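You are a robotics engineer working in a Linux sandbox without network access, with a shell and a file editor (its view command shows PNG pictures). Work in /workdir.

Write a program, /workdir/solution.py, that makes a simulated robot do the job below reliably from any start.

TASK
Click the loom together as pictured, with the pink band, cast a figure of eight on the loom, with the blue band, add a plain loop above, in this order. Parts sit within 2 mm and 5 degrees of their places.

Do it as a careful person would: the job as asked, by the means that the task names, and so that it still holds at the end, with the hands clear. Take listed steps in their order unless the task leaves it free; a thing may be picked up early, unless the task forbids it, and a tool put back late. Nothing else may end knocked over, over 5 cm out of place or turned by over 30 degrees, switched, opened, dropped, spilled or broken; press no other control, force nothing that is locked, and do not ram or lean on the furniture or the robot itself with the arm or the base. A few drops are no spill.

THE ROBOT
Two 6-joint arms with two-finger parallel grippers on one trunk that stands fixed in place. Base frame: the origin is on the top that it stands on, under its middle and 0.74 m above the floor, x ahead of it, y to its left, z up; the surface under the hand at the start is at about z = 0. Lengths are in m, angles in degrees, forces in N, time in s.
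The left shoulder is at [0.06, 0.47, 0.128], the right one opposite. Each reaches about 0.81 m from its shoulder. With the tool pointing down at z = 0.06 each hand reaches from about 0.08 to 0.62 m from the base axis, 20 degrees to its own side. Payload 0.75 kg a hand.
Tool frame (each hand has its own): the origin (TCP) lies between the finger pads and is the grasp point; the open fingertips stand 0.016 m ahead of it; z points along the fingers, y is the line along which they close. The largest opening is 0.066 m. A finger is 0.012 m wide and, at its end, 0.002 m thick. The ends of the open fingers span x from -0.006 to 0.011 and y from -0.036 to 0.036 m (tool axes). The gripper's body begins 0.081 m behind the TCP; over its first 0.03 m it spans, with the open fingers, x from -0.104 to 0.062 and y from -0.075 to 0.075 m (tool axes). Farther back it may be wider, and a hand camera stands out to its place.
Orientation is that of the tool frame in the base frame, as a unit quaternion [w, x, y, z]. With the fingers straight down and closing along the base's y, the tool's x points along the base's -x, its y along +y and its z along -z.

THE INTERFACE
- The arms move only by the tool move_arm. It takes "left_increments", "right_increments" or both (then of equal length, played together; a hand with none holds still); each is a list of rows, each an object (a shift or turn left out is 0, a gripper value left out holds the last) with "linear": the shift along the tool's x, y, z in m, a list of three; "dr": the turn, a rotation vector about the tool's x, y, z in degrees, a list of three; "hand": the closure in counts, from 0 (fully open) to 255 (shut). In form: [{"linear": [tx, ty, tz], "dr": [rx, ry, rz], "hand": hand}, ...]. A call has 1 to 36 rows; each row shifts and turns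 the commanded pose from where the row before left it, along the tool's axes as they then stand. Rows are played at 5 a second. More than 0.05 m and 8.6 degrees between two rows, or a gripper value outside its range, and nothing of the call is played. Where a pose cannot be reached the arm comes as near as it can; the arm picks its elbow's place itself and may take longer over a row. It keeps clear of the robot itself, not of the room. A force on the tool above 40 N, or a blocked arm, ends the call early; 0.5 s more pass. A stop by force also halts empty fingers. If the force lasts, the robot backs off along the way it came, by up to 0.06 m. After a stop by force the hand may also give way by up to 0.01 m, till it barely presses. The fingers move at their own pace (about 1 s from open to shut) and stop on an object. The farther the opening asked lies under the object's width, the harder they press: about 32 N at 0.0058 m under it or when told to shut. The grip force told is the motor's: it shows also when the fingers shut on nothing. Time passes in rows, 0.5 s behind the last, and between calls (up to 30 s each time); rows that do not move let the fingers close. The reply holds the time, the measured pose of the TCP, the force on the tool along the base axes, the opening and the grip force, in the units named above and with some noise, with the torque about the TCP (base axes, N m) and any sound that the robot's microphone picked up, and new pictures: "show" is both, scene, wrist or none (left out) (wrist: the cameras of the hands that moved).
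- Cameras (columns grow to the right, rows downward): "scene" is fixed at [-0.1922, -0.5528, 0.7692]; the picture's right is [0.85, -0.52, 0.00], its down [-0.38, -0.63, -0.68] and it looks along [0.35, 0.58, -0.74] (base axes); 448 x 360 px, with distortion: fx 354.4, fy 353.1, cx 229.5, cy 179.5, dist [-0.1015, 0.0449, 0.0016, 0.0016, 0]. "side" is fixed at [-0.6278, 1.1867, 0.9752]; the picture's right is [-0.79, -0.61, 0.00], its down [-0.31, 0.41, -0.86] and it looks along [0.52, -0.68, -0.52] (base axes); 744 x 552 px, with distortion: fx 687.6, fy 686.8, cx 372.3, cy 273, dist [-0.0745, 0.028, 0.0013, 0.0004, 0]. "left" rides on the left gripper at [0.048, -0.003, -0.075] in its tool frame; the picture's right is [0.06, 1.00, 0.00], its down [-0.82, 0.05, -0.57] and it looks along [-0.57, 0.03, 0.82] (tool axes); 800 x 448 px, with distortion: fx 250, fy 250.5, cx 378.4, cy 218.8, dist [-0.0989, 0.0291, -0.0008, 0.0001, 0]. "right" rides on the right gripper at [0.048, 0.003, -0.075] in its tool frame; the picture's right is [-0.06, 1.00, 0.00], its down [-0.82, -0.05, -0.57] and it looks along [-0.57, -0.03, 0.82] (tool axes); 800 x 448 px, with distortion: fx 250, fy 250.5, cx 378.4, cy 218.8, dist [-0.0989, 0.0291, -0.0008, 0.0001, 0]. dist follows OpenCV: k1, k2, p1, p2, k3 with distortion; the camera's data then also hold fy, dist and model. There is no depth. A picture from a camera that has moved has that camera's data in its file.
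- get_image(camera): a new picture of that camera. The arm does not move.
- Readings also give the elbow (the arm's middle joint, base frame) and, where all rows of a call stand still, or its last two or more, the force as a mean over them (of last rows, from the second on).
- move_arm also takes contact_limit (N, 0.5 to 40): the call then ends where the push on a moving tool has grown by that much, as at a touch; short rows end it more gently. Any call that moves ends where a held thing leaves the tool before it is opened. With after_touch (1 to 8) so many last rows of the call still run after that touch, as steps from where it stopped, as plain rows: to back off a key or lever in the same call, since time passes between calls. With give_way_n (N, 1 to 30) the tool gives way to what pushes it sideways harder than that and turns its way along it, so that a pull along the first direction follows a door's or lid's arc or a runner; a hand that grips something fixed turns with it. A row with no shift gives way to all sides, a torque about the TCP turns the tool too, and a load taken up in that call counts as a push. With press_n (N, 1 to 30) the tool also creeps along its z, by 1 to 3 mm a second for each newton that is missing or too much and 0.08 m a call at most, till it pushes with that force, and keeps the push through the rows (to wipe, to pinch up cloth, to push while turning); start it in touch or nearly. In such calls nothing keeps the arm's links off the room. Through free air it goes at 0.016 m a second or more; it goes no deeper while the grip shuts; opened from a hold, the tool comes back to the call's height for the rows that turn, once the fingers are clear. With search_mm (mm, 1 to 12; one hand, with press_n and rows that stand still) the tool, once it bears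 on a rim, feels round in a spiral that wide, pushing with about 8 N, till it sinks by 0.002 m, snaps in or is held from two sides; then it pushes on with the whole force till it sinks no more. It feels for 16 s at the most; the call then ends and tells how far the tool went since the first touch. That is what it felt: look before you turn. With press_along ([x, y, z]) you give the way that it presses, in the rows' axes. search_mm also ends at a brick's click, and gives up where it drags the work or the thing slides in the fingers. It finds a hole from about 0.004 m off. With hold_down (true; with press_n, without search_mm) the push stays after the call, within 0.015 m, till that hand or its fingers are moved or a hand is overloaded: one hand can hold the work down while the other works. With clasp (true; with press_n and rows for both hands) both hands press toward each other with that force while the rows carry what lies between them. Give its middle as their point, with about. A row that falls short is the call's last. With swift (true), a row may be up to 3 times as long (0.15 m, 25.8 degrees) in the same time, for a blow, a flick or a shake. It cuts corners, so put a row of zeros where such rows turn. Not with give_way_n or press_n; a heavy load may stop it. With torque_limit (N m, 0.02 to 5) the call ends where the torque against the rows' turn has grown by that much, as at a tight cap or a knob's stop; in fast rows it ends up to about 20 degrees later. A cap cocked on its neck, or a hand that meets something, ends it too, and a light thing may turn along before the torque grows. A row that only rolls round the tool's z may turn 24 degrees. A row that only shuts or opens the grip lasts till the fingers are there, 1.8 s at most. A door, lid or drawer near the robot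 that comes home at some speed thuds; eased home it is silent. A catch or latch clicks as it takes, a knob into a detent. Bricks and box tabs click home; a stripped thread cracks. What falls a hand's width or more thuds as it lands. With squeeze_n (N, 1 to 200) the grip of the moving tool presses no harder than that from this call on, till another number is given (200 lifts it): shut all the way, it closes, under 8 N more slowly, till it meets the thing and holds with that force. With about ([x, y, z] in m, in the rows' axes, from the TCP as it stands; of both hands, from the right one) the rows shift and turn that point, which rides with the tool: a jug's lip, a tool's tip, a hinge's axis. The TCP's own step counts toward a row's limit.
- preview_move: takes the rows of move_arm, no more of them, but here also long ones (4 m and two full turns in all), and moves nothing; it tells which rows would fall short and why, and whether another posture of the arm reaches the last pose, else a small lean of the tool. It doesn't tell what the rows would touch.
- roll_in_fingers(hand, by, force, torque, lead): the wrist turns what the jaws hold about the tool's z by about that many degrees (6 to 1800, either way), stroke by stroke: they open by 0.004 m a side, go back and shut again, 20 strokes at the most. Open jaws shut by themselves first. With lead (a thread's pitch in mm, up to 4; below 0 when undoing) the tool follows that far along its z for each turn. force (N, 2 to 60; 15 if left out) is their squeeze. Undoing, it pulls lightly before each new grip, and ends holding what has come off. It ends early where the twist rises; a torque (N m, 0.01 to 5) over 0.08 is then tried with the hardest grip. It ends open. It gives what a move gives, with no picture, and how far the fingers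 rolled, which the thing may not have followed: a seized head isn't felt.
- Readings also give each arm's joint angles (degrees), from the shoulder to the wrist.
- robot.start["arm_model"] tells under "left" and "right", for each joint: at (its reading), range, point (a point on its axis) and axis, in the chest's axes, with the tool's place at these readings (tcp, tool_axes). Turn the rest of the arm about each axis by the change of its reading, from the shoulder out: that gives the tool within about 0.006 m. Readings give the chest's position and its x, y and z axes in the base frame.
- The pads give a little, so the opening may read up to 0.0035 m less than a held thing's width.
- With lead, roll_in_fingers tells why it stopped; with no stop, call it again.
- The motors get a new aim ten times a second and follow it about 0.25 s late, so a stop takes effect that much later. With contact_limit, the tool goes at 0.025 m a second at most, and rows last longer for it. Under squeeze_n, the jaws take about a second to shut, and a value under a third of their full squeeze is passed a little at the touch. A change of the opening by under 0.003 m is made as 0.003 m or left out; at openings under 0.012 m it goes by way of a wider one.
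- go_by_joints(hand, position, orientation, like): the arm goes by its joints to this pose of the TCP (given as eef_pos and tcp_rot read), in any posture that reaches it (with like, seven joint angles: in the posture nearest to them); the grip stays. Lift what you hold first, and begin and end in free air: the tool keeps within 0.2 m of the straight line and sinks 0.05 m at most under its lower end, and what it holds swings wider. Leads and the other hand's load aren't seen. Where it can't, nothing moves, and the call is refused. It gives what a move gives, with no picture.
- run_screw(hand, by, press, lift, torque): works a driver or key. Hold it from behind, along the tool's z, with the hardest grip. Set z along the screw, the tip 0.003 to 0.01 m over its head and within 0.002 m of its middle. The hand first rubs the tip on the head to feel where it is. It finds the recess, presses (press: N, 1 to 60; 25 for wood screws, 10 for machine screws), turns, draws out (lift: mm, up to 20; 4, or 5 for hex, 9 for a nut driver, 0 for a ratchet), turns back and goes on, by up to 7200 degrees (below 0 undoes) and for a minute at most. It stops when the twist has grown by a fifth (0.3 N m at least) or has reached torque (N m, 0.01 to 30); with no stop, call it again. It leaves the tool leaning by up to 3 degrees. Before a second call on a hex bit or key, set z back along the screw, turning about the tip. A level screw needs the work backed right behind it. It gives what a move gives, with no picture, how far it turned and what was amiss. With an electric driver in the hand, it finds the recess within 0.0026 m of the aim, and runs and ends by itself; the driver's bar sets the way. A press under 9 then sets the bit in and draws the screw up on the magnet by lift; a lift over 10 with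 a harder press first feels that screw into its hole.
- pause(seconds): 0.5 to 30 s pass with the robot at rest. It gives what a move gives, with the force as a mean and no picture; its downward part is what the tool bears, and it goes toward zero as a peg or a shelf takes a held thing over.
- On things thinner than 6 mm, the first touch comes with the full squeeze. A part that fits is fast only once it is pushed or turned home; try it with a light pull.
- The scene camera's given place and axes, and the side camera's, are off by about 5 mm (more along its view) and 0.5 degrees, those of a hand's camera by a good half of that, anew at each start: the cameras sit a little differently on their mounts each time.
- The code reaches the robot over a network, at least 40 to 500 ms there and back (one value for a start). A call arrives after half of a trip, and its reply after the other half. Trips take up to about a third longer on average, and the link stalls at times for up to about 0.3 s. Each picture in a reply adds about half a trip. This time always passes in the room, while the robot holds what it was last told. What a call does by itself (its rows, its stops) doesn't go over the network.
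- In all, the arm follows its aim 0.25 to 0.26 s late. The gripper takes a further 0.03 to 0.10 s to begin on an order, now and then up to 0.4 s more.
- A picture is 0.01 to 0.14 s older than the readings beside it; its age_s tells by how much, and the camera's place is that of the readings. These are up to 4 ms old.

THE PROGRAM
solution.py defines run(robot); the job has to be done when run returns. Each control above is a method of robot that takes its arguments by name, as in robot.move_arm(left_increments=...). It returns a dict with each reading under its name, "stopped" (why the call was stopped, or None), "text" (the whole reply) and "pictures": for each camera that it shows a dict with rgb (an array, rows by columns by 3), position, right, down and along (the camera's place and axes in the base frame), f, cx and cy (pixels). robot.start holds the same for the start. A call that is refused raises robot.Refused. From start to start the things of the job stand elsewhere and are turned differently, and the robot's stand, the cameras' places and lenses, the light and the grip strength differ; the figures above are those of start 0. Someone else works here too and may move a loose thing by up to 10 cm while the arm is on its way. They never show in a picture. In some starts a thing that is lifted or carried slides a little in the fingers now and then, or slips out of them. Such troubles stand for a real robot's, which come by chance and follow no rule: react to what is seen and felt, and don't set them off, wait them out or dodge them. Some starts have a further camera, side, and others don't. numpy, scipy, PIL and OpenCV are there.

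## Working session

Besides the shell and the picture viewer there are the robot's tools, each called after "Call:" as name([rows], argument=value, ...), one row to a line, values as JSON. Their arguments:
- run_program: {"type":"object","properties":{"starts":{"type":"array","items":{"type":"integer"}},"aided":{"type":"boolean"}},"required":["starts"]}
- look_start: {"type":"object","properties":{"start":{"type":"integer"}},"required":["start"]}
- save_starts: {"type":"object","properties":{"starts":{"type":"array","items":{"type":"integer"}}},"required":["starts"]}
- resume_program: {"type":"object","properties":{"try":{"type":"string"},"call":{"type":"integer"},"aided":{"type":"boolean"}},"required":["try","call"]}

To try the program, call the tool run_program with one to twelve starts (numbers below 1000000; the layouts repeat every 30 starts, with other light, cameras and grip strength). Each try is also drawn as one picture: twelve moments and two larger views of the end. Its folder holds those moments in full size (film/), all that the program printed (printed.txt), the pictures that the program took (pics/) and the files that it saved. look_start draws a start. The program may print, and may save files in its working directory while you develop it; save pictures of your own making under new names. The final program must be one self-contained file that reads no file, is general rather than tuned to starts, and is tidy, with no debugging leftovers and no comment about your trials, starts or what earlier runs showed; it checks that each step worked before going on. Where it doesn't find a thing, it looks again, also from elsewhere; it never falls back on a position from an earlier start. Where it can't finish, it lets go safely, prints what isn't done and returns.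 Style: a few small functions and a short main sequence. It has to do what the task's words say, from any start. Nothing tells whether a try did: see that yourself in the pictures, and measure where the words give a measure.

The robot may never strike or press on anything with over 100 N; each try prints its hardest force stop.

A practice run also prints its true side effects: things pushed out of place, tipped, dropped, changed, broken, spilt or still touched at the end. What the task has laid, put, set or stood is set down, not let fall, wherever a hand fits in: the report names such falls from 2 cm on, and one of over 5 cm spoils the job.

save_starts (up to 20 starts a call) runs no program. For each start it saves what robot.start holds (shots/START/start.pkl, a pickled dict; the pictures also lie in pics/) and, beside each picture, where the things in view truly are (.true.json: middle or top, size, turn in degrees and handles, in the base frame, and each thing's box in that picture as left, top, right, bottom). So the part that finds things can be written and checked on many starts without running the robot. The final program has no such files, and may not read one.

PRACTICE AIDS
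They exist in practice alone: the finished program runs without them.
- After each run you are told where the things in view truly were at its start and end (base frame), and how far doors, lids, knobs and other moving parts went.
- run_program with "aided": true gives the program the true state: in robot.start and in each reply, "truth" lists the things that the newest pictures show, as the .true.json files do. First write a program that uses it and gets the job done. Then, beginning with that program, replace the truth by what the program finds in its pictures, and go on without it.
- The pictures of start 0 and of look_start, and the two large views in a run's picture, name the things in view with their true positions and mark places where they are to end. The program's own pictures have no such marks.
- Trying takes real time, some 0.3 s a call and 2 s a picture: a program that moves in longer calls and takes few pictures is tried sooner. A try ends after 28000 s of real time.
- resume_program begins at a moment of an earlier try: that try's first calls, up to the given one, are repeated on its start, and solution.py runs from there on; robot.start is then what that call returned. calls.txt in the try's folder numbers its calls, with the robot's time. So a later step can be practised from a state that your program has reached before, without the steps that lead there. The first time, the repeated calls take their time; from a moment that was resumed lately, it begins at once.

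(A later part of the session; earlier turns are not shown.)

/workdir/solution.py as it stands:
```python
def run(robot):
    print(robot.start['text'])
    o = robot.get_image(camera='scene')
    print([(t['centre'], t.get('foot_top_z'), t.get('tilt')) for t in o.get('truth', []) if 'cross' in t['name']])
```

```bash
cd /workdir && cat src/30_arm* ; cat dev/hooks.py; cat dev/m20.py; cat tools/build.py
```

```text
# ---------------------------------------------------------------- arms

# The left arm's build; the right one is its mirror image.
SHOULDER = np.array([0.06, 0.47, 0.128])
UPPER_ARM = np.array([0.05955, 0.0, 0.3])
FOREARM, HAND = 0.3, 0.2
# Per joint: its range, the slack that friction leaves it, its stiffness, and the step under which it is left at rest.
JOINT_LOW = np.array([-170, -100, 16, -170, 8, -171])
JOINT_HIGH = np.array([170, 66, 174, 170, 121, 171])
SLACK = np.array([0.12, 0.95, 0.45, 0.12, 0.18, 0.2])
STIFFNESS = np.array([4, 6, 6, 1.5, 2.7, 1])
STILL = np.array([0.025, 0.03, 0.03, 0.05, 0.05, 0.1])
# The widest opening, the upward force that counts as a touch, and the middle of the fingers' ends.
FULL_OPEN, TOUCH = 0.066, 4.0
TIP = np.array([2.5, 0.0, 15.3]) * MM

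# Outermost points of the hand behind the fingers (tool axes, mm).
HAND_HULL = np.array([[x, y, z] for x in (-25, 25) for y in (-75, 0, 75) for z in (-81, -111)]
                     + [[x, y, z] for x, z in ((-104, -100), (-80, -88), (-100, -135)) for y in (-23, 23)]
                     + [[x, y, z] for x, z in ((62, -75), (48, -66)) for y in (-10, 10)]
                     + [[x, y, z] for x in (-35, 35) for y in (-35, 35) for z in (-150, -225)]) * MM
NOTHING = np.zeros((0, 3))


class Arm:
    """One arm: its calibrated kinematics, and motion that makes up for its joints' friction."""

    def __init__(self, robot, side):
        self.robot, self.side, self.sign = robot, side, 1 if side == 'left' else -1
        self.shoulder = SHOULDER * [1, self.sign, 1]
        self.offsets = np.zeros(6)
        self.stand = self.tweak = np.eye(4)
        self.table_tint = np.zeros(2)
        self.load, self.snapped = NOTHING, False
        self.read(robot.start)
        self.aim, self.slack = self.joints.copy(), SLACK
        self.sense, self.driven = np.zeros(6), np.zeros(6, bool)
        picture = robot.start['pictures'][side]
        camera = shift(*picture['position'])
        camera[:3, :3] = Rotation.from_matrix(np.c_[picture['right'], picture['down'], picture['along']]).as_matrix()
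        self.mount = inv(self.forward(self.joints)) @ camera
        self.open_view = View(self, picture)
        self.open_view.width = FULL_OPEN

    def forward(self, q):
        s = self.sign
        return (shift(*self.shoulder) @ turn('z', -s * q[0]) @ turn('y', q[1]) @ shift(*UPPER_ARM)
                @ turn('y', q[2] - 90) @ shift(FOREARM) @ turn('x', -s * q[3]) @ turn('y', q[4])
                @ shift(HAND) @ turn('x', -s * q[5]) @ turn('y', 90))

    def backward(self, pose):
        """Joint angles for a tool pose, elbow up; they are NaN out of reach."""
        x, y, z = pose[:3, 3] - HAND * pose[:3, 2] - self.shoulder
        out, upper = np.hypot(x, y), norm(UPPER_ARM)
        cosine = (upper ** 2 + out ** 2 + z ** 2 - FOREARM ** 2) / (2 * upper * np.hypot(out, z))
        if abs(cosine) > 1:
            return np.full(6, np.nan)
        rise = np.arctan2(z, out) + np.arccos(cosine)
        swing, lean, dip = np.degrees([np.arctan2(y, x), np.arctan2(UPPER_ARM[2], UPPER_ARM[0]) - rise,
                                       np.arctan2(upper * np.sin(rise) - z, out - upper * np.cos(rise))])
        wrist = (turn('z', swing) @ turn('y', dip)).T @ pose @ turn('y', -90)
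        roll, bend, spin = np.degrees([np.arctan2(wrist[1, 0], -wrist[2, 0]), np.arccos(np.clip(wrist[0, 0], -1, 1)),
                                       np.arctan2(wrist[0, 1], wrist[0, 2])])
        return np.array([-self.sign * swing, lean, 90 + dip - lean, -self.sign * roll, bend, -self.sign * spin])

    def read(self, reply):
        """Take in a reply; the joint readings are rounded, so the tool's position refines them."""
        self.reply = reply
        joints = np.delete(reply[self.side + '_joint angles'], 2)
        places = np.array([self.forward(joints + step)[:3, 3] for step in np.eye(7, 6, -1) * 0.1]) / MM
        slope = (places[1:] - places[0]) / 0.1
        miss = np.array(reply[self.side + '_eef_pos']) / MM - places[0]
        self.joints = joints + slope @ np.linalg.solve(slope.T @ slope + 4 * np.eye(3), miss)
        self.width = reply[self.side + '_width']
        self.force = np.array(reply.get(self.side + '_mean force', reply[self.side + '_wrist_force']))
        self.snapped |= 'snap' in reply.get('text', '')

    @property
    def pose(self):
        """Where the tool truly is."""
        return self.pose_at(self.joints)

    def pose_at(self, joints):
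        return self.tweak @ self.stand @ self.forward(joints + self.offsets)

    def solve(self, pose):
        """The joint readings at which the tool truly has this pose."""
        joints = self.backward(inv(self.tweak @ self.stand) @ pose) - self.offsets
        joints[5] = wrap(joints[5])
        return joints

    def reaches(self, pose, margin=0.0):
        joints = self.solve(pose)
        return bool(((joints > JOINT_LOW + margin) & (joints < JOINT_HIGH - margin)).all())

    def lifted(self, pose, by):
        """A pose lifted by so much, and drawn toward the middle of the arm's reach as far as that needs."""
        inward = (self.shoulder - pose[:3, 3]) * [1, 1, 0]
        inward *= np.sign(norm(inward) - 0.3) / norm(inward)
        poses = (shift(*inward * back + [0, 0, max(by, 0)]) @ pose for back in np.arange(0, 0.2, 0.005))
        return next((place for place in poses if self.reaches(place)), pose)

    def sees(self, pose, points):
        """Which of these points the camera would see well clear of the open fingers, with the tool at this pose."""
        pixels = self.open_view.project(points, pose @ self.mount)
        return sample(self.open_view.free, pixels[:, None] + [[12, 12], [12, -12], [-12, 12], [-12, -12]]).min(1) > 0.99

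    def elbow(self, joints):
        """The corner of the upper arm, which swings out behind the shoulder when the hand comes near."""
        upper_arm = shift(*self.shoulder) @ turn('z', -self.sign * joints[0]) @ turn('y', joints[1])
        return carry(upper_arm, UPPER_ARM * [0, 0, 1])

    def line_to(self, goal, stride=0.03, swing=7.0):
        """Joint angles along a straight way to the goal that starts and ends gently."""
        start, last = self.pose, self.solve(goal)
        axis = np.cross(start[:3, 2], goal[:3, 2])
        lean = axis / (norm(axis) + 1e-12) * np.degrees(np.arctan2(norm(axis), start[:3, 2] @ goal[:3, 2]))
        lean = np.r_[0, 0, 0, lean @ start[:3, :3]]
        spin = yaw_of(inv(start @ nudge(lean)) @ goal)

        def way(shares):
            joints = np.array([self.solve(shift(*t * (goal - start)[:3, 3]) @ start @ nudge(t * lean)
                                          @ turn('z', t * spin)) for t in shares])
            joints[:, 5] = np.unwrap(np.r_[self.joints[5], joints[:, 5]], period=360)[1:]
            return joints

        if np.isnan(way(np.linspace(0, 1, 9))).any():
            raise Trouble('a place is out of reach')
        spin += self.sign * (way(np.linspace(0, 1, 9))[-1, 5] - last[5])
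        count = int(np.ceil(max(norm((goal - start)[:3, 3]) / stride, np.hypot(norm(lean), spin) / swing)))
        joints = way(eased(count))
        if not ((joints > JOINT_LOW - 3) & (joints < JOINT_HIGH + 3)).all():
            raise Trouble('a way is out of reach')
        return joints

    def play(self, rows, **options):
        """Send rows to the arm, in as many calls as they need."""
        for first in range(0, len(rows), 36):
            extra = options if first + 36 >= len(rows) else {}
            self.read(self.robot.move_arm(**{self.side + '_increments': rows[first:first + 36]}, **extra))
            if self.reply['stopped']:
                self.aim = self.joints.copy()
                raise Trouble('the %s arm was stopped (%s)' % (self.side, self.reply['stopped']))
        return self.reply

    def rows_to(self, aim):
        """Rows that take the motors' aim to these joint angles."""
        step = step_between(self.forward(self.aim), self.forward(aim))
        self.aim = aim
        return rows_for(step, int(np.ceil(max(norm(step[:3]) / 48, norm(step[3:]) / 8.4, 1))))

    def may_go(self, stops):
        """Whether the robot lets the arm go through these joint angles, with their slack, past its own body."""
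        stops = [self.aim, *stops] + [stops[-1] + SLACK * [0, lean, 1, 0, 0, 0] for lean in (-1, 1)]
        shares = np.linspace(0, 1, min(36 // (len(stops) - 1), 5), endpoint=False)
        poses = [self.forward(a + share * (b - a)) for a, b in zip(stops, stops[1:]) for share in shares]
        rows = [rows_for(step_between(a, b), 1)[0] for a, b in zip(poses, poses[1:] + [self.forward(stops[-1])])]
        try:
            return 'fall short' not in self.robot.preview_move(**{self.side + '_increments': rows})['text']
        except self.robot.Refused:
            return False

    def follow(self, way, opening=None):
        """Go through joint angles, each joint's aim leading by the slack that its friction leaves."""
        rows, start, reached, sense = [], self.joints, self.joints, np.zeros(6)
        idle = np.where(self.driven, self.joints, self.aim)
        for joints in way:
            moving = abs(joints - reached) > STILL
            sense = np.where(moving, np.sign(joints - reached), sense)
            reached = np.where(moving, joints, reached)
            rows += self.rows_to(np.where(sense == 0, idle, reached + sense * self.slack))
        if opening is not None:
            rows[0]['hand'] = counts_for(opening)
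        self.driven = sense != 0
        self.play(rows + [{}])
        TRACE.append((self.side, start, reached, self.joints, sense, self.sense, self.slack, self.force, len(rows)))  #DBG
        if self.force[2] < TOUCH:
            self.learn_slack(sense, abs(reached - start), (reached - self.joints) * sense)
        self.sense = np.where(self.driven, sense, self.sense)

    def learn_slack(self, sense, travel, lag):
        """After a free move, learn from each joint's lag how wide its slack is and where its aim lies in it."""
        turned_back = (sense * self.sense < 0) & (travel < 3)
        change = turned_back * np.clip(lag - 0.15 * SLACK, -0.4, 0.4) / 4
        self.slack = np.clip(self.slack + change, SLACK / 2, 1.5 * SLACK)
        lead = np.where(sense == 0, np.clip(self.aim - self.joints, -self.slack, self.slack), sense * self.slack)
        trust = np.where((lag > 0.6 * travel) | (travel.max() > 3), 1, 0.5)
        self.aim = self.aim + trust * (self.joints + lead - self.aim)

    def move(self, goal, stride=0.03, **options):
        self.follow(self.line_to(goal, stride), **options)

    def slope(self):
        """How the tool steps (base axes; mm and degrees) for a degree of each joint."""
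        steps = [step_between(self.pose, self.pose_at(self.joints + 0.1 * joint)) / 0.1 for joint in np.eye(6)]
        return np.kron(np.eye(2), self.pose[:3, :3]) @ np.transpose(steps)

    def correction(self, goal, least):
        """The joint steps to a goal near by; shoulder and elbow rest if theirs is under least."""
        miss = np.kron(np.eye(2), self.pose[:3, :3]) @ step_between(self.pose, goal)
        slope = self.slope()
        for joint in (1, 2):
            slope[:, joint] *= abs(np.linalg.lstsq(slope, miss, rcond=1e-4)[0][joint]) > least[joint - 1]
        return np.linalg.lstsq(slope, miss, rcond=1e-4)[0]

    def settle(self, goal, across, height, tries):
        """Correct until the tool is within so many mm of the goal, across and in height, but never against a touch."""
        for _ in range(tries):
            miss = (self.pose - goal)[:3, 3] / MM
            TRACE.append(('settle', _, miss, step_between(goal, self.pose)[3:]))  #DBG
            if norm(miss[:2]) < across and abs(miss[2]) < height and norm(step_between(goal, self.pose)[3:]) < 1.2:
                break
            if self.force[2] < 2 * TOUCH:
                self.follow([self.joints + self.correction(goal, (0.3, 0.12))])

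    def swung_to(self, height):
        """The joint angles with which the shoulder alone brings the tool to this height."""
        joints = self.joints.copy()
        for _ in range(2):
            joints[1] += (height - self.pose_at(joints)[2, 3]) / MM / self.slope()[2, 1]
        return joints

    def land(self, goal, across, depth=0.0):
        """Come down onto a goal from just over it, and on by some depth, unless the tool touches something before.

        The shoulder lowers the tool only while the other joints keep it within so many mm of its line.
        """
        self.snapped = False
        for count in range(20):
            height = (self.pose - goal)[2, 3]
            if height < 0.6 * MM - depth or self.force[2] > TOUCH or self.snapped:
                break
            landing = self.pose_at(self.swung_to(goal[2, 3]))
            miss = step_between(goal, landing)
            TRACE.append(('land', count, miss, height / MM, self.force))  #DBG
            steps = self.correction(self.pose @ inv(landing) @ goal, (0, 0.2))
            if height < 0.6 * MM or norm(miss * [1, 1, 1, 0.3, 0.3, 0.6]) < across * (1 + count / 10) + height / MM / 4:
                drop = min(0.7 * (height + depth), max(height / 2, 2.5 * MM))
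                steps = self.swung_to(self.pose[2, 3] - drop) - self.joints
            elif height / MM - steps[1] * self.slope()[2, 1] > 1.5:
                steps[1] = 0
            self.follow([self.joints + steps])

    def push(self, force):
        """Bring the force on the tool toward one that is straight up and this strong."""
        torques = np.degrees(self.slope()[:3].T * MM) @ ([0, 0, force] - self.force)
        self.play(self.rows_to(self.aim - torques / STIFFNESS) + [{}] * 3)

    def relax(self):
        """Aim at where the arm is, so that it neither presses nor creeps."""
        self.play(self.rows_to(self.joints.copy()))

    def grip(self, opening, squeeze=200):
        self.play([{'hand': counts_for(opening)}] + [{}] * 2, squeeze_n=squeeze)

    def look(self):
        """A picture from this hand's camera, once the arm has come to rest."""
        view = View(self, self.play([{}], show='wrist')['pictures'][self.side])
        note_view(view)  #DBG
        return view


def rows_for(step, count):
    return [{'linear': ((nudge(step * k / count)[:3, :3].T @ step[:3]) * MM / count).tolist(),
             'dr': (step[3:] / count).tolist()} for k in range(count)]


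@lru_cache
def finger_points(opening):
    """Points on the outside of both fingers, from their ends up."""
    return np.array([[x, side * (opening / MM / 2 + inner + 0.4 * up * inner), TIP[2] / MM - up]
                     for up in range(0, 97, 6) for x in (-1.5 - 0.36 * up, 2.5, 6.5 + 0.21 * up)
                     for side in (-1, 1) for inner in (0, 0.5, 1)]) * MM


def eased(count):
    """Shares of a way of so many full steps that starts and ends gently."""
    speeds = np.r_[0.5, np.ones(count), 0.5] if count > 1 else np.ones(1)
    return np.cumsum(speeds) / speeds.sum()


def way_through(stops):
    """Joint angles in small steps through these stops."""
    lengths = np.r_[0, np.cumsum((abs(np.diff(stops, axis=0)) / [4, 4, 5, 7, 7, 7]).max(1) + 1e-6)]
    shares = eased(int(np.ceil(lengths[-1]))) * lengths[-1]
    return np.transpose([np.interp(shares, lengths, angles) for angles in np.transpose(stops)])


def counts_for(opening):
    return int(np.clip(round(255 * (1 - opening / FULL_OPEN)), 0, 255))


# ================= dev hooks
import pickle, time, copy, traceback, base64
np.set_printoptions(precision=2, suppress=True, linewidth=200)
MOST = [6, 4200]; VAR = [0.25, 0.5, 0.5]; TRACE = []; VIEWS = []; CALLS = []; EXTRA = {}; TRUTH = []
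def say(*a):
    with open('dbg.txt', 'a') as f: print(*a, file=f)
def trouble_seen(scene, arm, trouble):
    print('TROUBLE', SPY.n + BASE_CALL, trouble, 'w=%.4f' % arm.width); say('TROUBLE', SPY.n + BASE_CALL, trouble, arm.width, arm.pose[:3, 3] / MM, arm.reply['text'][-300:] if arm.reply['stopped'] else '')
    checkpoint(scene, 'trouble'); EXTRA['troubles'] = EXTRA.get('troubles', 0) + 1
    if EXTRA['troubles'] > MOST[0]: raise SystemExit('too many troubles')
class Spy:
    def __init__(s, r): s.r = r; s.start = r.start; s.Refused = r.Refused; s.n = 0; s.pics = {}; s.t = 0
    def __getattr__(s, k):
        f = getattr(s.r, k)
        def g(**kw):
            if s.t > MOST[1]: raise SystemExit('too long')
            o = f(**kw); s.n += 1; s.t = o.get('t', s.t)
            if 'truth' in o: s.truth = o['truth']; TRUTH.append((s.n, o['truth']))
            for c in o.get('pictures', {}): s.pics[c] = s.pics.get(c, 0) + 1
            CALLS.append((k, kw, {a: b for a, b in o.items() if a not in ('pictures',)}))
            if o.get('stopped') or 'sound' in o.get('text', '') or 'heard' in o.get('text', ''):
                say('   [call %d t=%s]' % (s.n + BASE_CALL, s.t), o.get('stopped'), [l for l in o['text'].split('\n') if 'sound' in l or 'heard' in l])
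            return o
        return g
def note_view(v):
    v.name = '%s%d' % (v.arm.side[0], SPY.pics[v.arm.side]); v.call = SPY.n
    VIEWS.append(v)
    if len(VIEWS) > 34: [VIEWS[-5].__dict__.pop(k, 0) for k in ('grain', 'free', 'last', 'sparkle')]
def note_calibration(scene, sights, views):
    EXTRA['sights'] = [(v.name, own, seen, w) for v, own, seen, w in sights]
def arm_state(a): return {k: v for k, v in a.__dict__.items() if k not in ('robot', 'reply', 'open_view')}
def scene_state(sc): return dict(arms=[arm_state(a) for a in sc.arms], rest={k: v for k, v in sc.__dict__.items() if k not in ('robot', 'arms', 'casting')})
def pack(st):
    r = st['rest']; r.pop('heights'); r['failed'] = []; r['fixed'] = np.float16(r['fixed'])
    for k in ('loose', 'seated'): r[k] = [(type(p).__name__, p.__dict__) for p in r[k]]
    return st
def unpack(r):
    r['fixed'] = r['heights'] = np.float64(r['fixed'])
    for k in ('loose', 'seated'):
        L = []
        for n, d in r[k]:
            p = globals()[n].__new__(globals()[n]); p.__dict__.update(d); L.append(p)
        r[k] = L
    return r
def checkpoint(sc, name):
    say('  ck', name, SPY.n + BASE_CALL)
    pickle.dump(pack(scene_state(sc)), open('ck_%d.pkl' % (SPY.n + BASE_CALL), 'wb'))
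def restore(robot):
    import zlib
    st = pickle.loads(zlib.decompress(base64.b64decode(STATE)))
    sc = Scene.__new__(Scene); sc.robot = robot; sc.__dict__.update(unpack(st['rest'])); sc.arms = []
    for d in st['arms']:
        a = Arm.__new__(Arm); a.__dict__.update(d); [a.__dict__.setdefault(*kv) for kv in (('driven', np.ones(6, bool)), ('sense', np.zeros(6)), ('slack', SLACK), ('snapped', False), ('load', NOTHING))]; a.robot = robot; a.reply = robot.start; sc.arms.append(a); a.open_view = View(a, robot.get_image(camera=a.side)['pictures'][a.side]); a.open_view.width = FULL_OPEN
    sc.casting = None; sc.map_parts(); sc.__dict__.setdefault('failed', []); sc.__dict__.setdefault('done', len(sc.seated))
    return sc
_run = globals().get("run")
def run(robot):
    global SPY
    SPY = Spy(robot); t0 = time.process_time()
    if STATE:
        g = globals(); cls = Scene
        def make(r):
            g['Scene'] = cls; sc = restore(r); cls.prepare = lambda s: []; return sc
        if not globals().get('OWN_RESTORE'): g['Scene'] = make
    try: _run(SPY)
    except BaseException as e: say(traceback.format_exc()); print('CRASH', repr(e)[:150])
    vs = [dict({k: x for k, x in v.__dict__.items() if k not in ('picture', 'arm', 'free', 'last', 'grain', 'sparkle') and not k.startswith('_')}, arm=arm_state(v.arm)) for v in VIEWS]
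    pickle.dump(dict(trace=TRACE, views=vs, calls=CALLS, extra=EXTRA, truth=TRUTH), open('log.pkl', 'wb'))
    print('cpu %.0f calls %d t %.0f' % (time.process_time() - t0, SPY.n, SPY.t))
_insert = insert
DROPPED = set()
def insert(scene, arm, part, grip, held, seat):
    MOST[:] = 12, 6500
    k = len(scene.seated); rng = np.random.default_rng(int(abs(scene.board[0, 3]) * 1e7) + k)
    if k in (1, 3, 5, 7) and k not in DROPPED:
        DROPPED.add(k)
        at = shift(*rng.uniform(-1, 1, 2) * 0.014, rng.uniform(0.025, 0.05)) @ seat @ turn('z', rng.uniform(-25, 25)) @ turn('x', rng.uniform(-12, 12))
        scene.travel(arm, at @ inv(held))
        arm.grip(0.03); arm.grip(0)
        raise Trouble('test drop')
    return _insert(scene, arm, part, grip, held, seat)
import sys,glob,re,base64,zlib
# build.py final | build.py dev [mainfile] [checkpoint.pkl]
mode=sys.argv[1]
parts=sorted(glob.glob('/workdir/src/*.py'))
main=sys.argv[2] if len(sys.argv)>2 and sys.argv[2]!='-' else None
s=''.join(open(p).read() for p in parts)
if mode=='final':
    s=''.join(l for l in s.splitlines(True) if '#DBG' not in l)
    s=re.sub(r'\n{4,}','\n\n\n',s).rstrip()+'\n'
else:
    if main: s+='\n'+open(main).read()
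    s+=open('/workdir/dev/hooks.py').read()
    if len(sys.argv)>3:
        s+="\nSTATE=%r\nBASE_CALL=%d\n"%(base64.b64encode(zlib.compress(open(sys.argv[3],'rb').read())).decode(),int(re.findall(r'ck_(\d+)',sys.argv[3])[0]))
    else: s+="\nSTATE=None\nBASE_CALL=0\n"
import dis,builtins
code=compile(s,'solution.py','exec'); G={}; exec(code,G)
def walk(c):
    for i in dis.get_instructions(c):
        if i.opname=='LOAD_GLOBAL' and i.argval not in G and not hasattr(builtins,i.argval) and i.argval!='SPY': print('UNDEFINED',i.argval,c.co_name)
    for k in c.co_consts:
        if hasattr(k,'co_code'): walk(k)
walk(code)
open('/workdir/solution.py' if mode!='lib' else '/workdir/tools/lib.py','w').write(s)
```

```bash
cd /workdir && cat src/45_search* 
```

```text
# ---------------------------------------------------------------- the parts as they are found and held

# The tool's pose on a part, the opening to come with, the width to expect and the squeeze.
Grip = namedtuple('Grip', 'pose opening width squeeze')
# About how high a part rests that has fallen on the board.
PERCH = 0.012


def reach_down(lean, yaw):
    """The tool's pose round the lowest point of its fingertips, leaning about the line along which they close."""
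    corner = TIP + np.array([(lean != 0) + 4.5 * np.sign(lean), 0, 0]) * MM
    return turn('z', yaw) @ turn('y', -lean) @ DOWN @ shift(*-corner)


def upright(pose):
    return pose[2, 2] > 0.7


def resting(pose, across, spin):
    """The doubt about a part that rests on the table: it may only shift along it and spin."""
    up = abs(pose[2, :3]).round()
    return np.r_[across * (1 - up), spin * up] + 0.02


def best_of(scene, kind, level, raised, least):
    """Of rows of scores and poses, one for each way to lie, the best pose in the best row; None if it scores too low.

    A pose counts unless it is inside the board; in the raised rows, it also has to be off the table.
    """
    def possible(pose):
        middle = kind(pose).middle
        return middle[2] > on_map(scene.fixed, middle[None])[0] - 5 * MM

    def lifted(pose):
        points = carry(pose, kind.hull * [0.9, 0.9, 1])
        sunk = np.minimum(on_map(scene.fixed, points), PERCH) - points[:, 2]
        return shift(z=np.clip(sunk.max(), 0, 5 * MM)) @ pose

    rows = [[(score, pose) for score, pose in row if pose is not None and possible(pose)] for row in level]
    rows += [[(score, lifted(pose)) for score, pose in row if pose is not None and kind(pose).raised] for row in raised]
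    best = max(rows, key=lambda fits: sum(score for score, _ in fits))
    score, pose = max(best, key=lambda fit: fit[0], default=(0, None))
    return pose if score > least else None


class Part:
    """A loose or seated part; its frame is in the middle of its underside, with x along it.

    Each kind tells its hull, the poses that it rests in, the grips that seat it (home) or only move it (spare), how
    high over its seat it is lined up (lead_in) and within how many mm (play), the yaws at which it may sit (ways),
    and where the fingertips press it home (crown).
    """

    def __init__(self, pose):
        self.pose = pose

    @property
    def middle(self):
        return carry(self.pose, self.hull.mean(0))

    @property
    def floor(self):
        return carry(self.pose, self.hull)[:, 2].min()

    @property
    def raised(self):
        """Whether one end at least is off the table."""
        return self.floor + abs(self.pose[2, 0]) * np.ptp(self.hull[:, 0]) > 5 * MM

    def doubt(self):
        return np.array([2, 2, 1.5, 3, 2, 3]) if self.raised else resting(self.pose, 2, 3)

    def grips(self, pose):
        """The grips that come from above and do not reach under the part."""
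        floor = carry(pose, self.hull)[:, 2].min() - 0.3 * MM
        return [grip for grip in self.home_grips + self.spare_grips if (pose @ grip.pose)[2, 2] < -0.57
                and carry(pose @ grip.pose, finger_points(grip.opening))[:, 2].min() > floor]


def round_cross(roll, depth):
    """A frame rolled about a cross piece's middle line, so many mm beyond it."""
    return shift(z=4.4 * MM) @ turn('x', roll) @ shift(z=-depth * MM)


class Cross(Part):
    name, clear = 'cross piece', False
    hull = mirrored([(x, 7, z) for x in (10, 21) for z in (0, 8.8)])
    rests = [shift(z=height * MM) @ turn('x', roll) @ shift(z=-4.4 * MM)
             for roll, height in ((0, 4.4), (90, 7), (-90, 7), (180, 4.4))]
    home_grips = [Grip(shift(z=5.5 * MM) @ reach_down(0, yaw), 0.026, 0.013, 200) for yaw in (0, 180)]
    # Leaning, by its sides or its studs.
    spare_grips = [Grip(shift(z=z * MM) @ reach_down(lean, yaw + way), opening, width, 15) for z, way, opening, width
                   in ((1.5, 0, 0.024, 0.013), (1.5, 90, 0.05, 0.04), (6.5, 0, 0.024, 0.013))
                   for lean in (0, 30, -30) for yaw in (0, 180)]
    # By its tabs, at a slant that lets it be tipped over.
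    spare_grips += [Grip(round_cross(roll + yaw / 30, depth) @ reach_down(0, yaw), 0.052, 0.04, 15)
                    for depth, rolls in ((4.5, (45, -45)), (1.5, (135, -135))) for roll in rolls for yaw in (90, -90)]
    # By its top and underside, as it lies on a side.
    spare_grips += [Grip(round_cross(roll, 3) @ reach_down(lean, yaw), 0.022, 0.008, 15)
                    for roll in (90, -90) for lean in (0, 30, -30) for yaw in (0, 180)]
    lead_in, play, ways = 3 * MM, 0.9, (0, 180)
    crown, crown_width = (0, 0, 8.85 * MM), 0.016

    @staticmethod
    def fit(view, guess, doubt):
        return fit_cross(view, guess, doubt)

    @staticmethod
    def spot(scene, views):
        """Level frames where these pictures hint at a piece, those seen from nearest first."""
        known = [part.pose for part in scene.parts(Cross)]
        hints = [(norm((view.pose - place)[:3, 3]), place) for view in views
                 for place in spot_crosses(view, purple_patches(view, known), 4 * MM)]
        hints.sort(key=lambda hint: hint[0])
        return [place for _, place in hints if on_map(scene.fixed, place[None, :3, 3]) < 0.03]

    @staticmethod
    def recognise(scene, views, place):
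        """The pose of the piece that these pictures show near a place, on whichever face it lies; or None."""
        def distance(spot):
            return norm((spot - place)[:2, 3])

        def sights(floor):
            for view, patches in pictures:
                spots = sorted(spot_crosses(view, patches, floor + 4 * MM), key=distance)
                yield from ((view, patches, shift(z=-4 * MM) @ spot) for spot in spots[:1] if distance(spot) < 0.045)

        def scored(view, patches, pose):
            if pose is None:
                return 0, None
            model = painted(view, pose, CROSS_SOLIDS) & (patches >= 0)
            seen = np.isin(patches, patches[model]) & (patches > 0)
            return (model & seen).sum() / max((model | seen).sum(), 1), pose

        def on_table(rest):
            for view, patches, spot in sights(0):
                pose = fit_cross(view, spot @ rest, [8, 8, 8, 2, 2, 2] + resting(rest, 0, 8))
                if pose is not None:
                    pose = fit_cross(view, flat(*Cross(pose).middle[:2], yaw_of(pose)) @ rest, resting(rest, 5, 5))
                yield scored(view, patches, pose)

        def on_board(roll, start):
            pose = start @ round_cross(roll, 4.4)
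            for view, patches, _ in perched * 3:
                pose = None if pose is None else fit_cross(view, pose, [2, 2, 2, 5, 5, 6])
                yield scored(view, patches, pose)

        pictures = [(view, purple_patches(view, [part.pose for part in scene.parts(Cross)])) for view in views]
        perched = list(sights(PERCH + 3 * MM)) if scene.near_board(place[:3, 3]) else []
        level = [list(on_table(rest)) for rest in Cross.rests]
        raised = [list(on_board(roll, spot))[-len(perched):]
                  for roll in (0, 20, -20, 90, -90, 180) for _, _, spot in perched]
        say('  recognise', [v.name for v, _, _ in sights(0)], [[round(float(c), 2) for c, _ in t] for t in level + raised])  #DBG
        return best_of(scene, Cross, level, raised, 0.76)


class Bar(Part):
    name, clear = 'peg bar', True
    hull = mirrored([(x, 4.4, z) for x in (10, 32, 54) for z in (0, PEG_TOP)])
    rests = [ON_ITS_SIDE, ON_ITS_SIDE @ turn('z', 180), np.eye(4)]
    home_grips = [Grip(shift(z=2 * MM) @ reach_down(0, yaw), 0.022, 0.008, 200) for yaw in (0, 180)]
    # Round two neighbouring pegs, with the fingers' lowest point on the table as the bar lies.
    spare_grips = [Grip(inv(rest) @ shift(along * MM, -4.5 * MM, 0.5 * MM) @ reach_down(lean, yaw), 0.034, 0.025, 15)
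                   for rest in rests[:2] for slants in (((47, 90), (-42, -90), (0, 90), (0, -90)), ((-15, 90),))
                   for along in (0, -20, 20, -40, 40) for lean, yaw in slants]
    lead_in, play, ways = 6.5 * MM, 1.3, (0,)
    crown, crown_width = (10 * MM, 0, PEG_TOP * MM), 0.0

    @staticmethod
    def fit(view, guess, doubt):
        contrast, pose = fit_bar([view], guess, doubt, 10 * (doubt[0] > 3))
        view.count = round(contrast, 3)  #DBG
        return pose if contrast > 0.14 else None

    @staticmethod
    def spot(scene, views):
        """Level frames where these pictures hint at a bar: on the table, the clearest first, and then on the board."""
        def unexplained(view):
            parts = [part for part in scene.parts(Part) if carry(inv(view.pose), part.middle)[2] > 0.08]
            hulls = [carry(part.pose, part.hull * [1.05, 1.2, 1.05]) for part in parts]
            return view.sparkle * ~painted(view, np.eye(4), hulls)

        unknown = open_table(views) & ~ndimage.binary_dilation(scene.heights > 0)
        combs = spot_combs(mapped(views, lambda view: view.sparkle, 4.5 * MM), unknown, MAP_STEP)
        yield from (flat(*MAP[cell][:2], yaw) for score, cell, yaw in combs if score > 0.1)
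        for view in views[:2]:
            combs = spot_combs(mapped([view], unexplained, PERCH + 6 * MM), scene.near_board(MAP), MAP_STEP)
            yield from (flat(*MAP[cell][:2], yaw) for _, cell, yaw in combs[:1])

    @staticmethod
    def recognise(scene, views, place):
        """The pose of the bar that these pictures show near a place, lying or standing; or None."""
        def on_board(roll):
            fit = 0, place @ shift(z=PERCH + 7 * MM) @ turn('x', roll) @ shift(z=-PEG_TOP / 2 * MM)
            for doubt in ([5, 5, 5, 10, 4, 4], [5, 3, 3, 12, 3, 3], [3, 2, 2, 8, 2, 2]):
                fit = fit_bar(views, fit[1], doubt)
            return [fit] * len(views)

        guesses = [place @ flat(0, aside * MM, yaw) @ ON_ITS_SIDE for aside, yaw in ((0, 0), (0, 180), (14, 180))]
        guesses += [place @ shift(0, aside * MM) for aside in (7, -4)]
        level, raised = [[fit_bar([view], guess, resting(guess, 5, 3)) for view in views] for guess in guesses], []
        if views and scene.near_board(place[:3, 3]) and best_of(scene, Bar, level, [], 0.33) is None:
            raised = [on_board(roll) for roll in (0, 50, -50, 85, -85, 110, -110)]
        say('  recognise', [v.name for v in views], [[round(float(c), 2) for c, _ in t] for t in level], [round(float(t[0][0]), 2) for t in raised])  #DBG
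        return best_of(scene, Bar, level, raised, 0.2)


def enter_part(scene, kind, pose, last):
    """Enter a part as loose, unless it is known.

    Its ends look alike: it is taken to lie on the side, or else to point the way, that it did in its last pose.
    """
    ways = pose, pose @ turn('z', 180)
    part = kind(max(ways, key=lambda way: 2 * way[2, :2] @ last[2, :2] + way[:3, 0] @ last[:3, 0]))
    room = np.ptp(kind.hull, axis=0) / 2 + 3 * MM
    if all((abs((part.middle - other.middle) @ other.pose[:3, :3]) > room).any() for other in scene.parts(kind)):
        scene.loose.append(part)
        scene.map_parts()


def follow_hints(scene, kind, views, last, tried):
    """Enter the parts of a kind that these pictures hint at, each once it is recognised in them or in closer ones."""
    half, most = kind.hull[:, :2].max(0) / MM, len(tried) + 8 - len(scene.parts(kind))
    for place in kind.spot(scene, views):
        if all((abs(step_between(other, place)[:2]) > [1.8 * half[0], 16]).any() for other in tried):
            tried.append(place)
            pose = None if kind.clear else kind.recognise(scene, views, place)
            if pose is None or not upright(pose) or scene.near_board(pose[:3, 3]):
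                pose = kind.recognise(scene, scene.views_across(place, 0.165, half + 8), place)
            say('  hint', place[:2, 3] / MM, round(yaw_of(place)), None if pose is None else (kind(pose).middle / MM, round(yaw_of(pose)), pose[2, :3]))  #DBG
            if pose is not None:
                enter_part(scene, kind, pose, last)
        if len(scene.parts(kind)) == 4 or len(tried) == most:
            break


def search(scene, kind, last, views=()):
    """Find the missing parts of a kind: in these pictures, else round the last pose of one, else outward from there."""
    grid = [np.array(spot) for spot in product((0.0, 0.2, 0.4), (-0.4, -0.2, 0.0, 0.2, 0.4))]
    spots, tried = [last[:2, 3]] + sorted(grid, key=lambda spot: norm(spot - last[:2, 3])), []
    while len(scene.parts(kind)) < 4 and (views or spots):
        say(' search', spots[:1])  #DBG
        follow_hints(scene, kind, views or scene.views_across(flat(*spots.pop(0), 0), 0.25, (60, 60)), last, tried)
        views = ()
```

```bash
cd /workdir && ls tools | tr '\n' ' '; echo; grep -l dir2.pkl tools/*; cat tools/dirtest2.py; cat tools/common.py; cat tools/ed.py
```

```text
band.py bands.py barset.py base0.py bt.py build.py bz.py calls.py clr.py common.py dbg.txt dirdata.py dirshow.py dirtest.py dirtest2.py dirtest3.py ed.py edit1.py grid.py hmap.py kin.py last.py lib.py mont.py moves.py show.py sum.py survey.py t1.py t10.py t100.py t101.py t102.py t103.py t11.py t12.py t13.py t14.py t15.py t16.py t17.py t18.py t19.py t2.py t20.py t21.py t22.py t23.py t24.py t25.py t26.py t27.py t28.py t29.py t3.py t30.py t31.py t32.py t33.py t34.py t35.py t36.py t37.py t38.py t39.py t4.py t40.py t41.py t42.py t43.py t44.py t45.py t46.py t47.py t48.py t49.py t5.py t50.py t51.py t52.py t53.py t54.py t55.py t56.py t57.py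 t58.py t59.py t6.py t60.py t61.py t62.py t63.py t64.py t65.py t66.py t67.py t68.py t69.py t7.py t70.py t71.py t72.py t73.py t74.py t75.py t76.py t77.py t78.py t8.py t80.py t81.py t82.py t83.py t84.py t85.py t86.py t87.py t88.py t89.py t9.py t90.py t91.py t92.py t93.py t94.py t95.py t96.py t97.py t98.py t99.py truth.py vis0.py 
tools/dirtest.py
tools/dirtest2.py
tools/dirtest3.py
from common import *
R=pickle.load(open('v/dir2.pkl','rb'))
print(len(R), np.mean([r[6] for r in R],0), np.std([r[6] for r in R],0))
X,Y=np.meshgrid(np.arange(-6,6.01,.25),np.arange(-6,6.01,.25),indexing='ij'); RR=np.hypot(X,Y); A=np.degrees(np.arctan2(Y,X))
ims=[];lab=[]
for k in ('in han','seated'):
  for s in (-1,1):
    G=[r[5][0] for r in R if r[2]==k and r[3]==s]
    w=np.sum([g[...,3]>.99 for g in G],0)+1e-9
    for f in (lambda g:np.log(g[...,:3].mean(-1)+8), lambda g:2*np.log((g[...,0]+4)/(g[...,2]+4))):
        m=np.sum([(f(g)-np.median(f(g)[g[...,3]>.99]))*(g[...,3]>.99) for g in G],0)/w
        ims.append(cv2.resize(128+300*m[::-1],None,fx=4,fy=4)); lab.append('%s %d'%(k,s))
save('a',tile(ims,4,lab))
def score(g,f,r0,r1,ang):
    F=f(g); ok=g[...,3]>.99
    a=(RR>r0)&(RR<r1)&(abs(A)>180-ang); b=(RR>r0)&(RR<r1)&(abs(A)<ang)
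    if ok[a].mean()<.6 or ok[b].mean()<.6: return np.nan
    return F[a&ok].mean()-F[b&ok].mean()
for nm,f in (('grey',lambda g:np.log(g[...,:3].mean(-1)+8)),('red',lambda g:np.log(g[...,0]+8)),('warm',lambda g:2*np.log((g[...,0]+4)/(g[...,2]+4)))):
  for r0,r1,ang in ((2.4,3.4,30),(2.4,3.4,45),(2.0,3.6,35),(2.7,3.5,40),(0,3.4,40)):
    o=[]
    for k in ('in han','seated'):
      for s in (-1,1):
        S=np.array([[score(g,f,r0,r1,ang) for g in r[5]] for r in R if r[2]==k and r[3]==s])
        o.append('%d/%d %.2f %.2f %.2f'%(np.isnan(S[:,0]).sum(),len(S),np.nanmin(S),np.nanpercentile(S,5),np.nanmedian(S)))
    print(nm,r0,r1,ang,' | '.join(o))
import sys, pickle, glob, json, os
sys.path.insert(0, '/workdir/tools')
import numpy as np, cv2
import lib
from lib import *
np.set_printoptions(precision=2, suppress=True, linewidth=200)
def rundir(r):
    return '/workdir/runs/' + r if os.path.isdir('/workdir/runs/' + r) else sorted(glob.glob('/workdir/runs/%s*' % r))[-1]
def loadrun(r):
    d = rundir(r)
    log = pickle.load(open(d + '/log.pkl', 'rb'))
    pics = {s[0]: [f for f in sorted(glob.glob(d + '/pics/*_%s.png' % s), key=lambda f: int(os.path.basename(f).split('_')[0])) if not os.path.basename(f).startswith('000_')] for s in ('left', 'right')}
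    for k in pics:
        n = sum(st['name'][0] == k for st in log['views'])
        if log['views'] and len(pics[k]) > n and log.get('resumed', True): pics[k] = pics[k][len(pics[k]) - max([int(st['name'][1:]) for st in log['views'] if st['name'][0] == k] or [0]):]
    views = {}
    for st in log['views']:
        v = View.__new__(View); v.__dict__.update(st)
        a = Arm.__new__(Arm); a.__dict__.update(st['arm']); v.arm = a
        v.file = pics[v.name[0]][int(v.name[1:]) - 1]
        v.picture = cv2.imread(v.file)[..., ::-1].copy()
        views[v.name] = v
    return log, views
def loadck(r, n=None):
    d = rundir(r)
    fs = sorted(glob.glob(d + '/ck_*.pkl'), key=lambda f: int(f.split('_')[-1][:-4]))
    st = pickle.load(open(fs[-1] if n is None else (d + '/ck_%d.pkl' % n if n > 20 else fs[n]), 'rb'))
    sc = Scene.__new__(Scene); sc.loose = []; sc.seated = []; sc.__dict__.update(unpack(st['rest']) if 'fixed' in st['rest'] else st['rest']); sc.arms = []
    for x in st['arms']:
        a = Arm.__new__(Arm); a.__dict__.update(x); sc.arms.append(a)
    sc.__dict__.setdefault('failed', []); sc.middle = sc.board[1, 3]
    return sc
def ortho(v, frame, x0, x1, y0, y1, z, res, pose=None):
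    X, Y = np.meshgrid(np.arange(x1, x0, -res), np.arange(y1, y0, -res), indexing='ij')
    uv = np.float32(v.project(carry(frame, np.stack([X, Y, X * 0 + z], -1)), pose))
    return cv2.remap(v.rgb, uv[..., 0], uv[..., 1], cv2.INTER_CUBIC)
def save(name, im):
    cv2.imwrite('/workdir/v/' + name + '.png', np.clip(im, 0, 255).astype(np.uint8)[..., ::-1] if im.ndim == 3 else np.clip(im, 0, 255).astype(np.uint8))
def tile(ims, n, labels=None):
    ims = [np.ascontiguousarray(np.clip(i if i.ndim == 3 else np.dstack([i] * 3), 0, 255).astype(np.uint8)) for i in ims]
    if labels is not None:
        for i, l in zip(ims, labels): cv2.putText(i, str(l), (3, 13), 0, 0.45, (255, 0, 0), 1)
    H = max(i.shape[0] for i in ims) + 2; W = max(i.shape[1] for i in ims) + 2
    ims = [cv2.copyMakeBorder(i, 0, H - i.shape[0], 0, W - i.shape[1], 0) for i in ims]
    while len(ims) % n: ims.append(ims[0] * 0)
    return np.vstack([np.hstack(ims[i:i + n]) for i in range(0, len(ims), n)])
def crop(v, centre, half, scale, pts=None, pose=None, rot=True):
    """crop round a 3D point (or pixel), enlarged, with 3D points drawn"""
    c = v.project(np.array(centre, float), pose) if len(centre) == 3 else np.array(centre, float)
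    hx, hy = (half, half) if np.isscalar(half) else half
    M = np.array([[scale, 0, (hx - c[0]) * scale], [0, scale, (hy - c[1]) * scale]], float)
    im = np.clip(cv2.warpAffine(v.rgb, M, (int(2 * hx * scale), int(2 * hy * scale)), flags=cv2.INTER_CUBIC), 0, 255).astype(np.uint8)
    if pts is not None:
        for p in v.project(np.array(pts, float), pose):
            q = M @ np.r_[p, 1]; cv2.circle(im, (int(round(q[0] * 16)), int(round(q[1] * 16))), 16, (0, 255, 0), -1, cv2.LINE_AA, 4)
    return np.ascontiguousarray(im[::-1, ::-1]) if rot else im
def recal(r):
    """re-run the calibration of a run offline; gives scene and views sharing its arms"""
    log, V = loadrun(r); sc = loadck(r, 0)
    for a in sc.arms:
        a.offsets = np.zeros(6); a.stand = np.eye(4)
    A = {a.side: a for a in sc.arms}
    for v in V.values(): v.arm = A[v.arm.side]
    n = max(i for i, v in enumerate(V.values()) if v.name in [s[0] for s in log['extra']['sights']])
    views = list(V.values())[:n + 1]
    for v in V.values(): v.pose = v.arm.pose_at(v.joints) @ v.arm.mount
    sc.calibrate(views)
    for v in V.values(): v.pose = v.arm.pose_at(v.joints) @ v.arm.mount
    return log, V, sc, views
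RUNS = ['013_start0'] + ['014_start%d' % i for i in (1, 3, 9, 12, 14, 17, 21, 25)]
def cached(r):
    f = '/workdir/v/cal_%s.pkl' % r
    if not os.path.exists(f):
        log, V, sc, views = recal(r)
        pickle.dump((log, V, sc, views), open(f, 'wb'))
    log, V, sc, views = pickle.load(open(f, 'rb'))
    for v in V.values(): v.picture = v.__dict__.pop('rgb') if 'rgb' in v.__dict__ else v.picture
    sc.loose = []; sc.seated = []; sc.failed = []; sc.middle = sc.board[1, 3]
    return log, V, sc, views
def edit(name, pairs):
    p='/workdir/src/'+name; s=open(p).read()
    for a,b in pairs:
        assert s.count(a)==1,(name,s.count(a),a)
        s=s.replace(a,b)
    open(p,'w').write(s)
```

```bash
cd /workdir && cat tools/dirdata.py; cat tools/dirtest.py | head -30; grep -n "in hand" runs/057_start101/dbg.txt | tail -12
```

```text
from common import *
import re
out=[]
for d in sorted(glob.glob('runs/04[679]_*')+glob.glob('runs/05[13457]_*')):
    r=d[5:]
    try: log,V=loadrun(r)
    except Exception as e: print(r,'skip'); continue
    if not log['truth']: continue
    T=dict(log['truth']); kind=None
    for l in open(d+'/dbg.txt'):
        m=re.match(r'(peg bar|cross piece) (\d)',l)
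        if m: kind=m.groups()
        m=re.match(r'  (located|in hand|seated \w+) ([lr]\d+) ',l)
        if m and kind and kind[0]=='peg bar' and 'None' not in l:
            v=V[m.group(2)]; tcp=v.arm.pose_at(v.joints)[:3,3]
            bars=[t for t in T.get(v.call,[]) if 'bar' in t['name']]
            if not bars: continue
            t=min(bars,key=lambda t:norm(np.array(t['centre'][:2])-tcp[:2]))
            if t['tilt']>10 or norm(np.array(t['centre'][:2])-tcp[:2])>0.03 or kind[1]!='1': continue
            guess=flat(*t['centre'][:2],t['yaw'],t['centre'][2]-0.0115)
            c,pose=fit_bar([v],guess,[2,2,1.5,1,1,1.5],0)
            for k in ('grain','free','sparkle'): v.__dict__.pop(k,0)
            if c>0.14: out.append((r,m.group(1)[:6],v,pose))
    print(r,len(out),end='; ',flush=True)
for r,k,v,p in out: v.picture=v.picture.copy()
pickle.dump(out,open('v/dir.pkl','wb'))
from common import *
D=pickle.load(open('v/dir.pkl','rb'))
rows=[]
for r,k,v,p in D:
    if k=='locate': continue
    eye=inv(p)[:3]@v.pose[:,3]/MM
    tilt=np.degrees(np.arccos(-v.arm.pose_at(v.joints)[2,2]))
    if tilt>15: continue
    # also the fit that a program would get which believes the other direction
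    c,q=fit_bar([v],p@turn('z',180),[2,0.7,0.6,0.5,1,1.5],0); q=q@turn('z',180)
    side=int(np.sign(eye[0])); ims=[]
    for pp in (p,q):
        X,Y=np.meshgrid(np.arange(-6,6.01,.25),np.arange(-6,6.01,.25),indexing='ij')
        px=v.project(carry(pp,np.stack([X+50*side,Y,X*0+PEG_TOP],-1)*MM))
        ims.append(np.dstack([sample(v.rgb,px),sample(v.free,px)]))
    for kk in ('grain','free','sparkle'): v.__dict__.pop(kk,0)
    rows.append((r,v.name,k,side,eye,ims,step_between(p,q)))
pickle.dump(rows,open('v/dir2.pkl','wb'))
137:  in hand r30 0.328 [-0.39 -0.16 -2.34  0.4  -0.14  0.46] 0.0078
152:  in hand l38 0.604 [-0.02 -1.53 -1.45 -0.29  0.76  0.36] 0.0241
160:  in hand l40 0.298 [ 0.39 -0.07 -0.95 -0.01  0.14 -0.2 ] 0.0078
163:  in hand l41 0.306 [ 0.33  0.13 -0.92 -0.21 -0.71 -0.16] 0.0078
166:  in hand l42 0.315 [ 0.34  0.14 -0.8  -0.05 -0.68 -0.2 ] 0.0078
181:  in hand l45 0.217 [ 0.47 -1.94 -0.76 -1.51  0.84  0.12] 0.0237
215:  in hand l56 0.27 [-0.14  1.87 -0.07 -0.45 -3.46  1.21] 0.0235
231:  in hand r47 0.135 None 0.0237
232:  in hand r47 0.113 None 0.0237
240:  in hand r49 0.304 [-0.12 -0.11 -1.42  0.42 -0.18 -0.13] 0.008
253:  ck band in hand 1092
288:  ck band in hand 1153
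```

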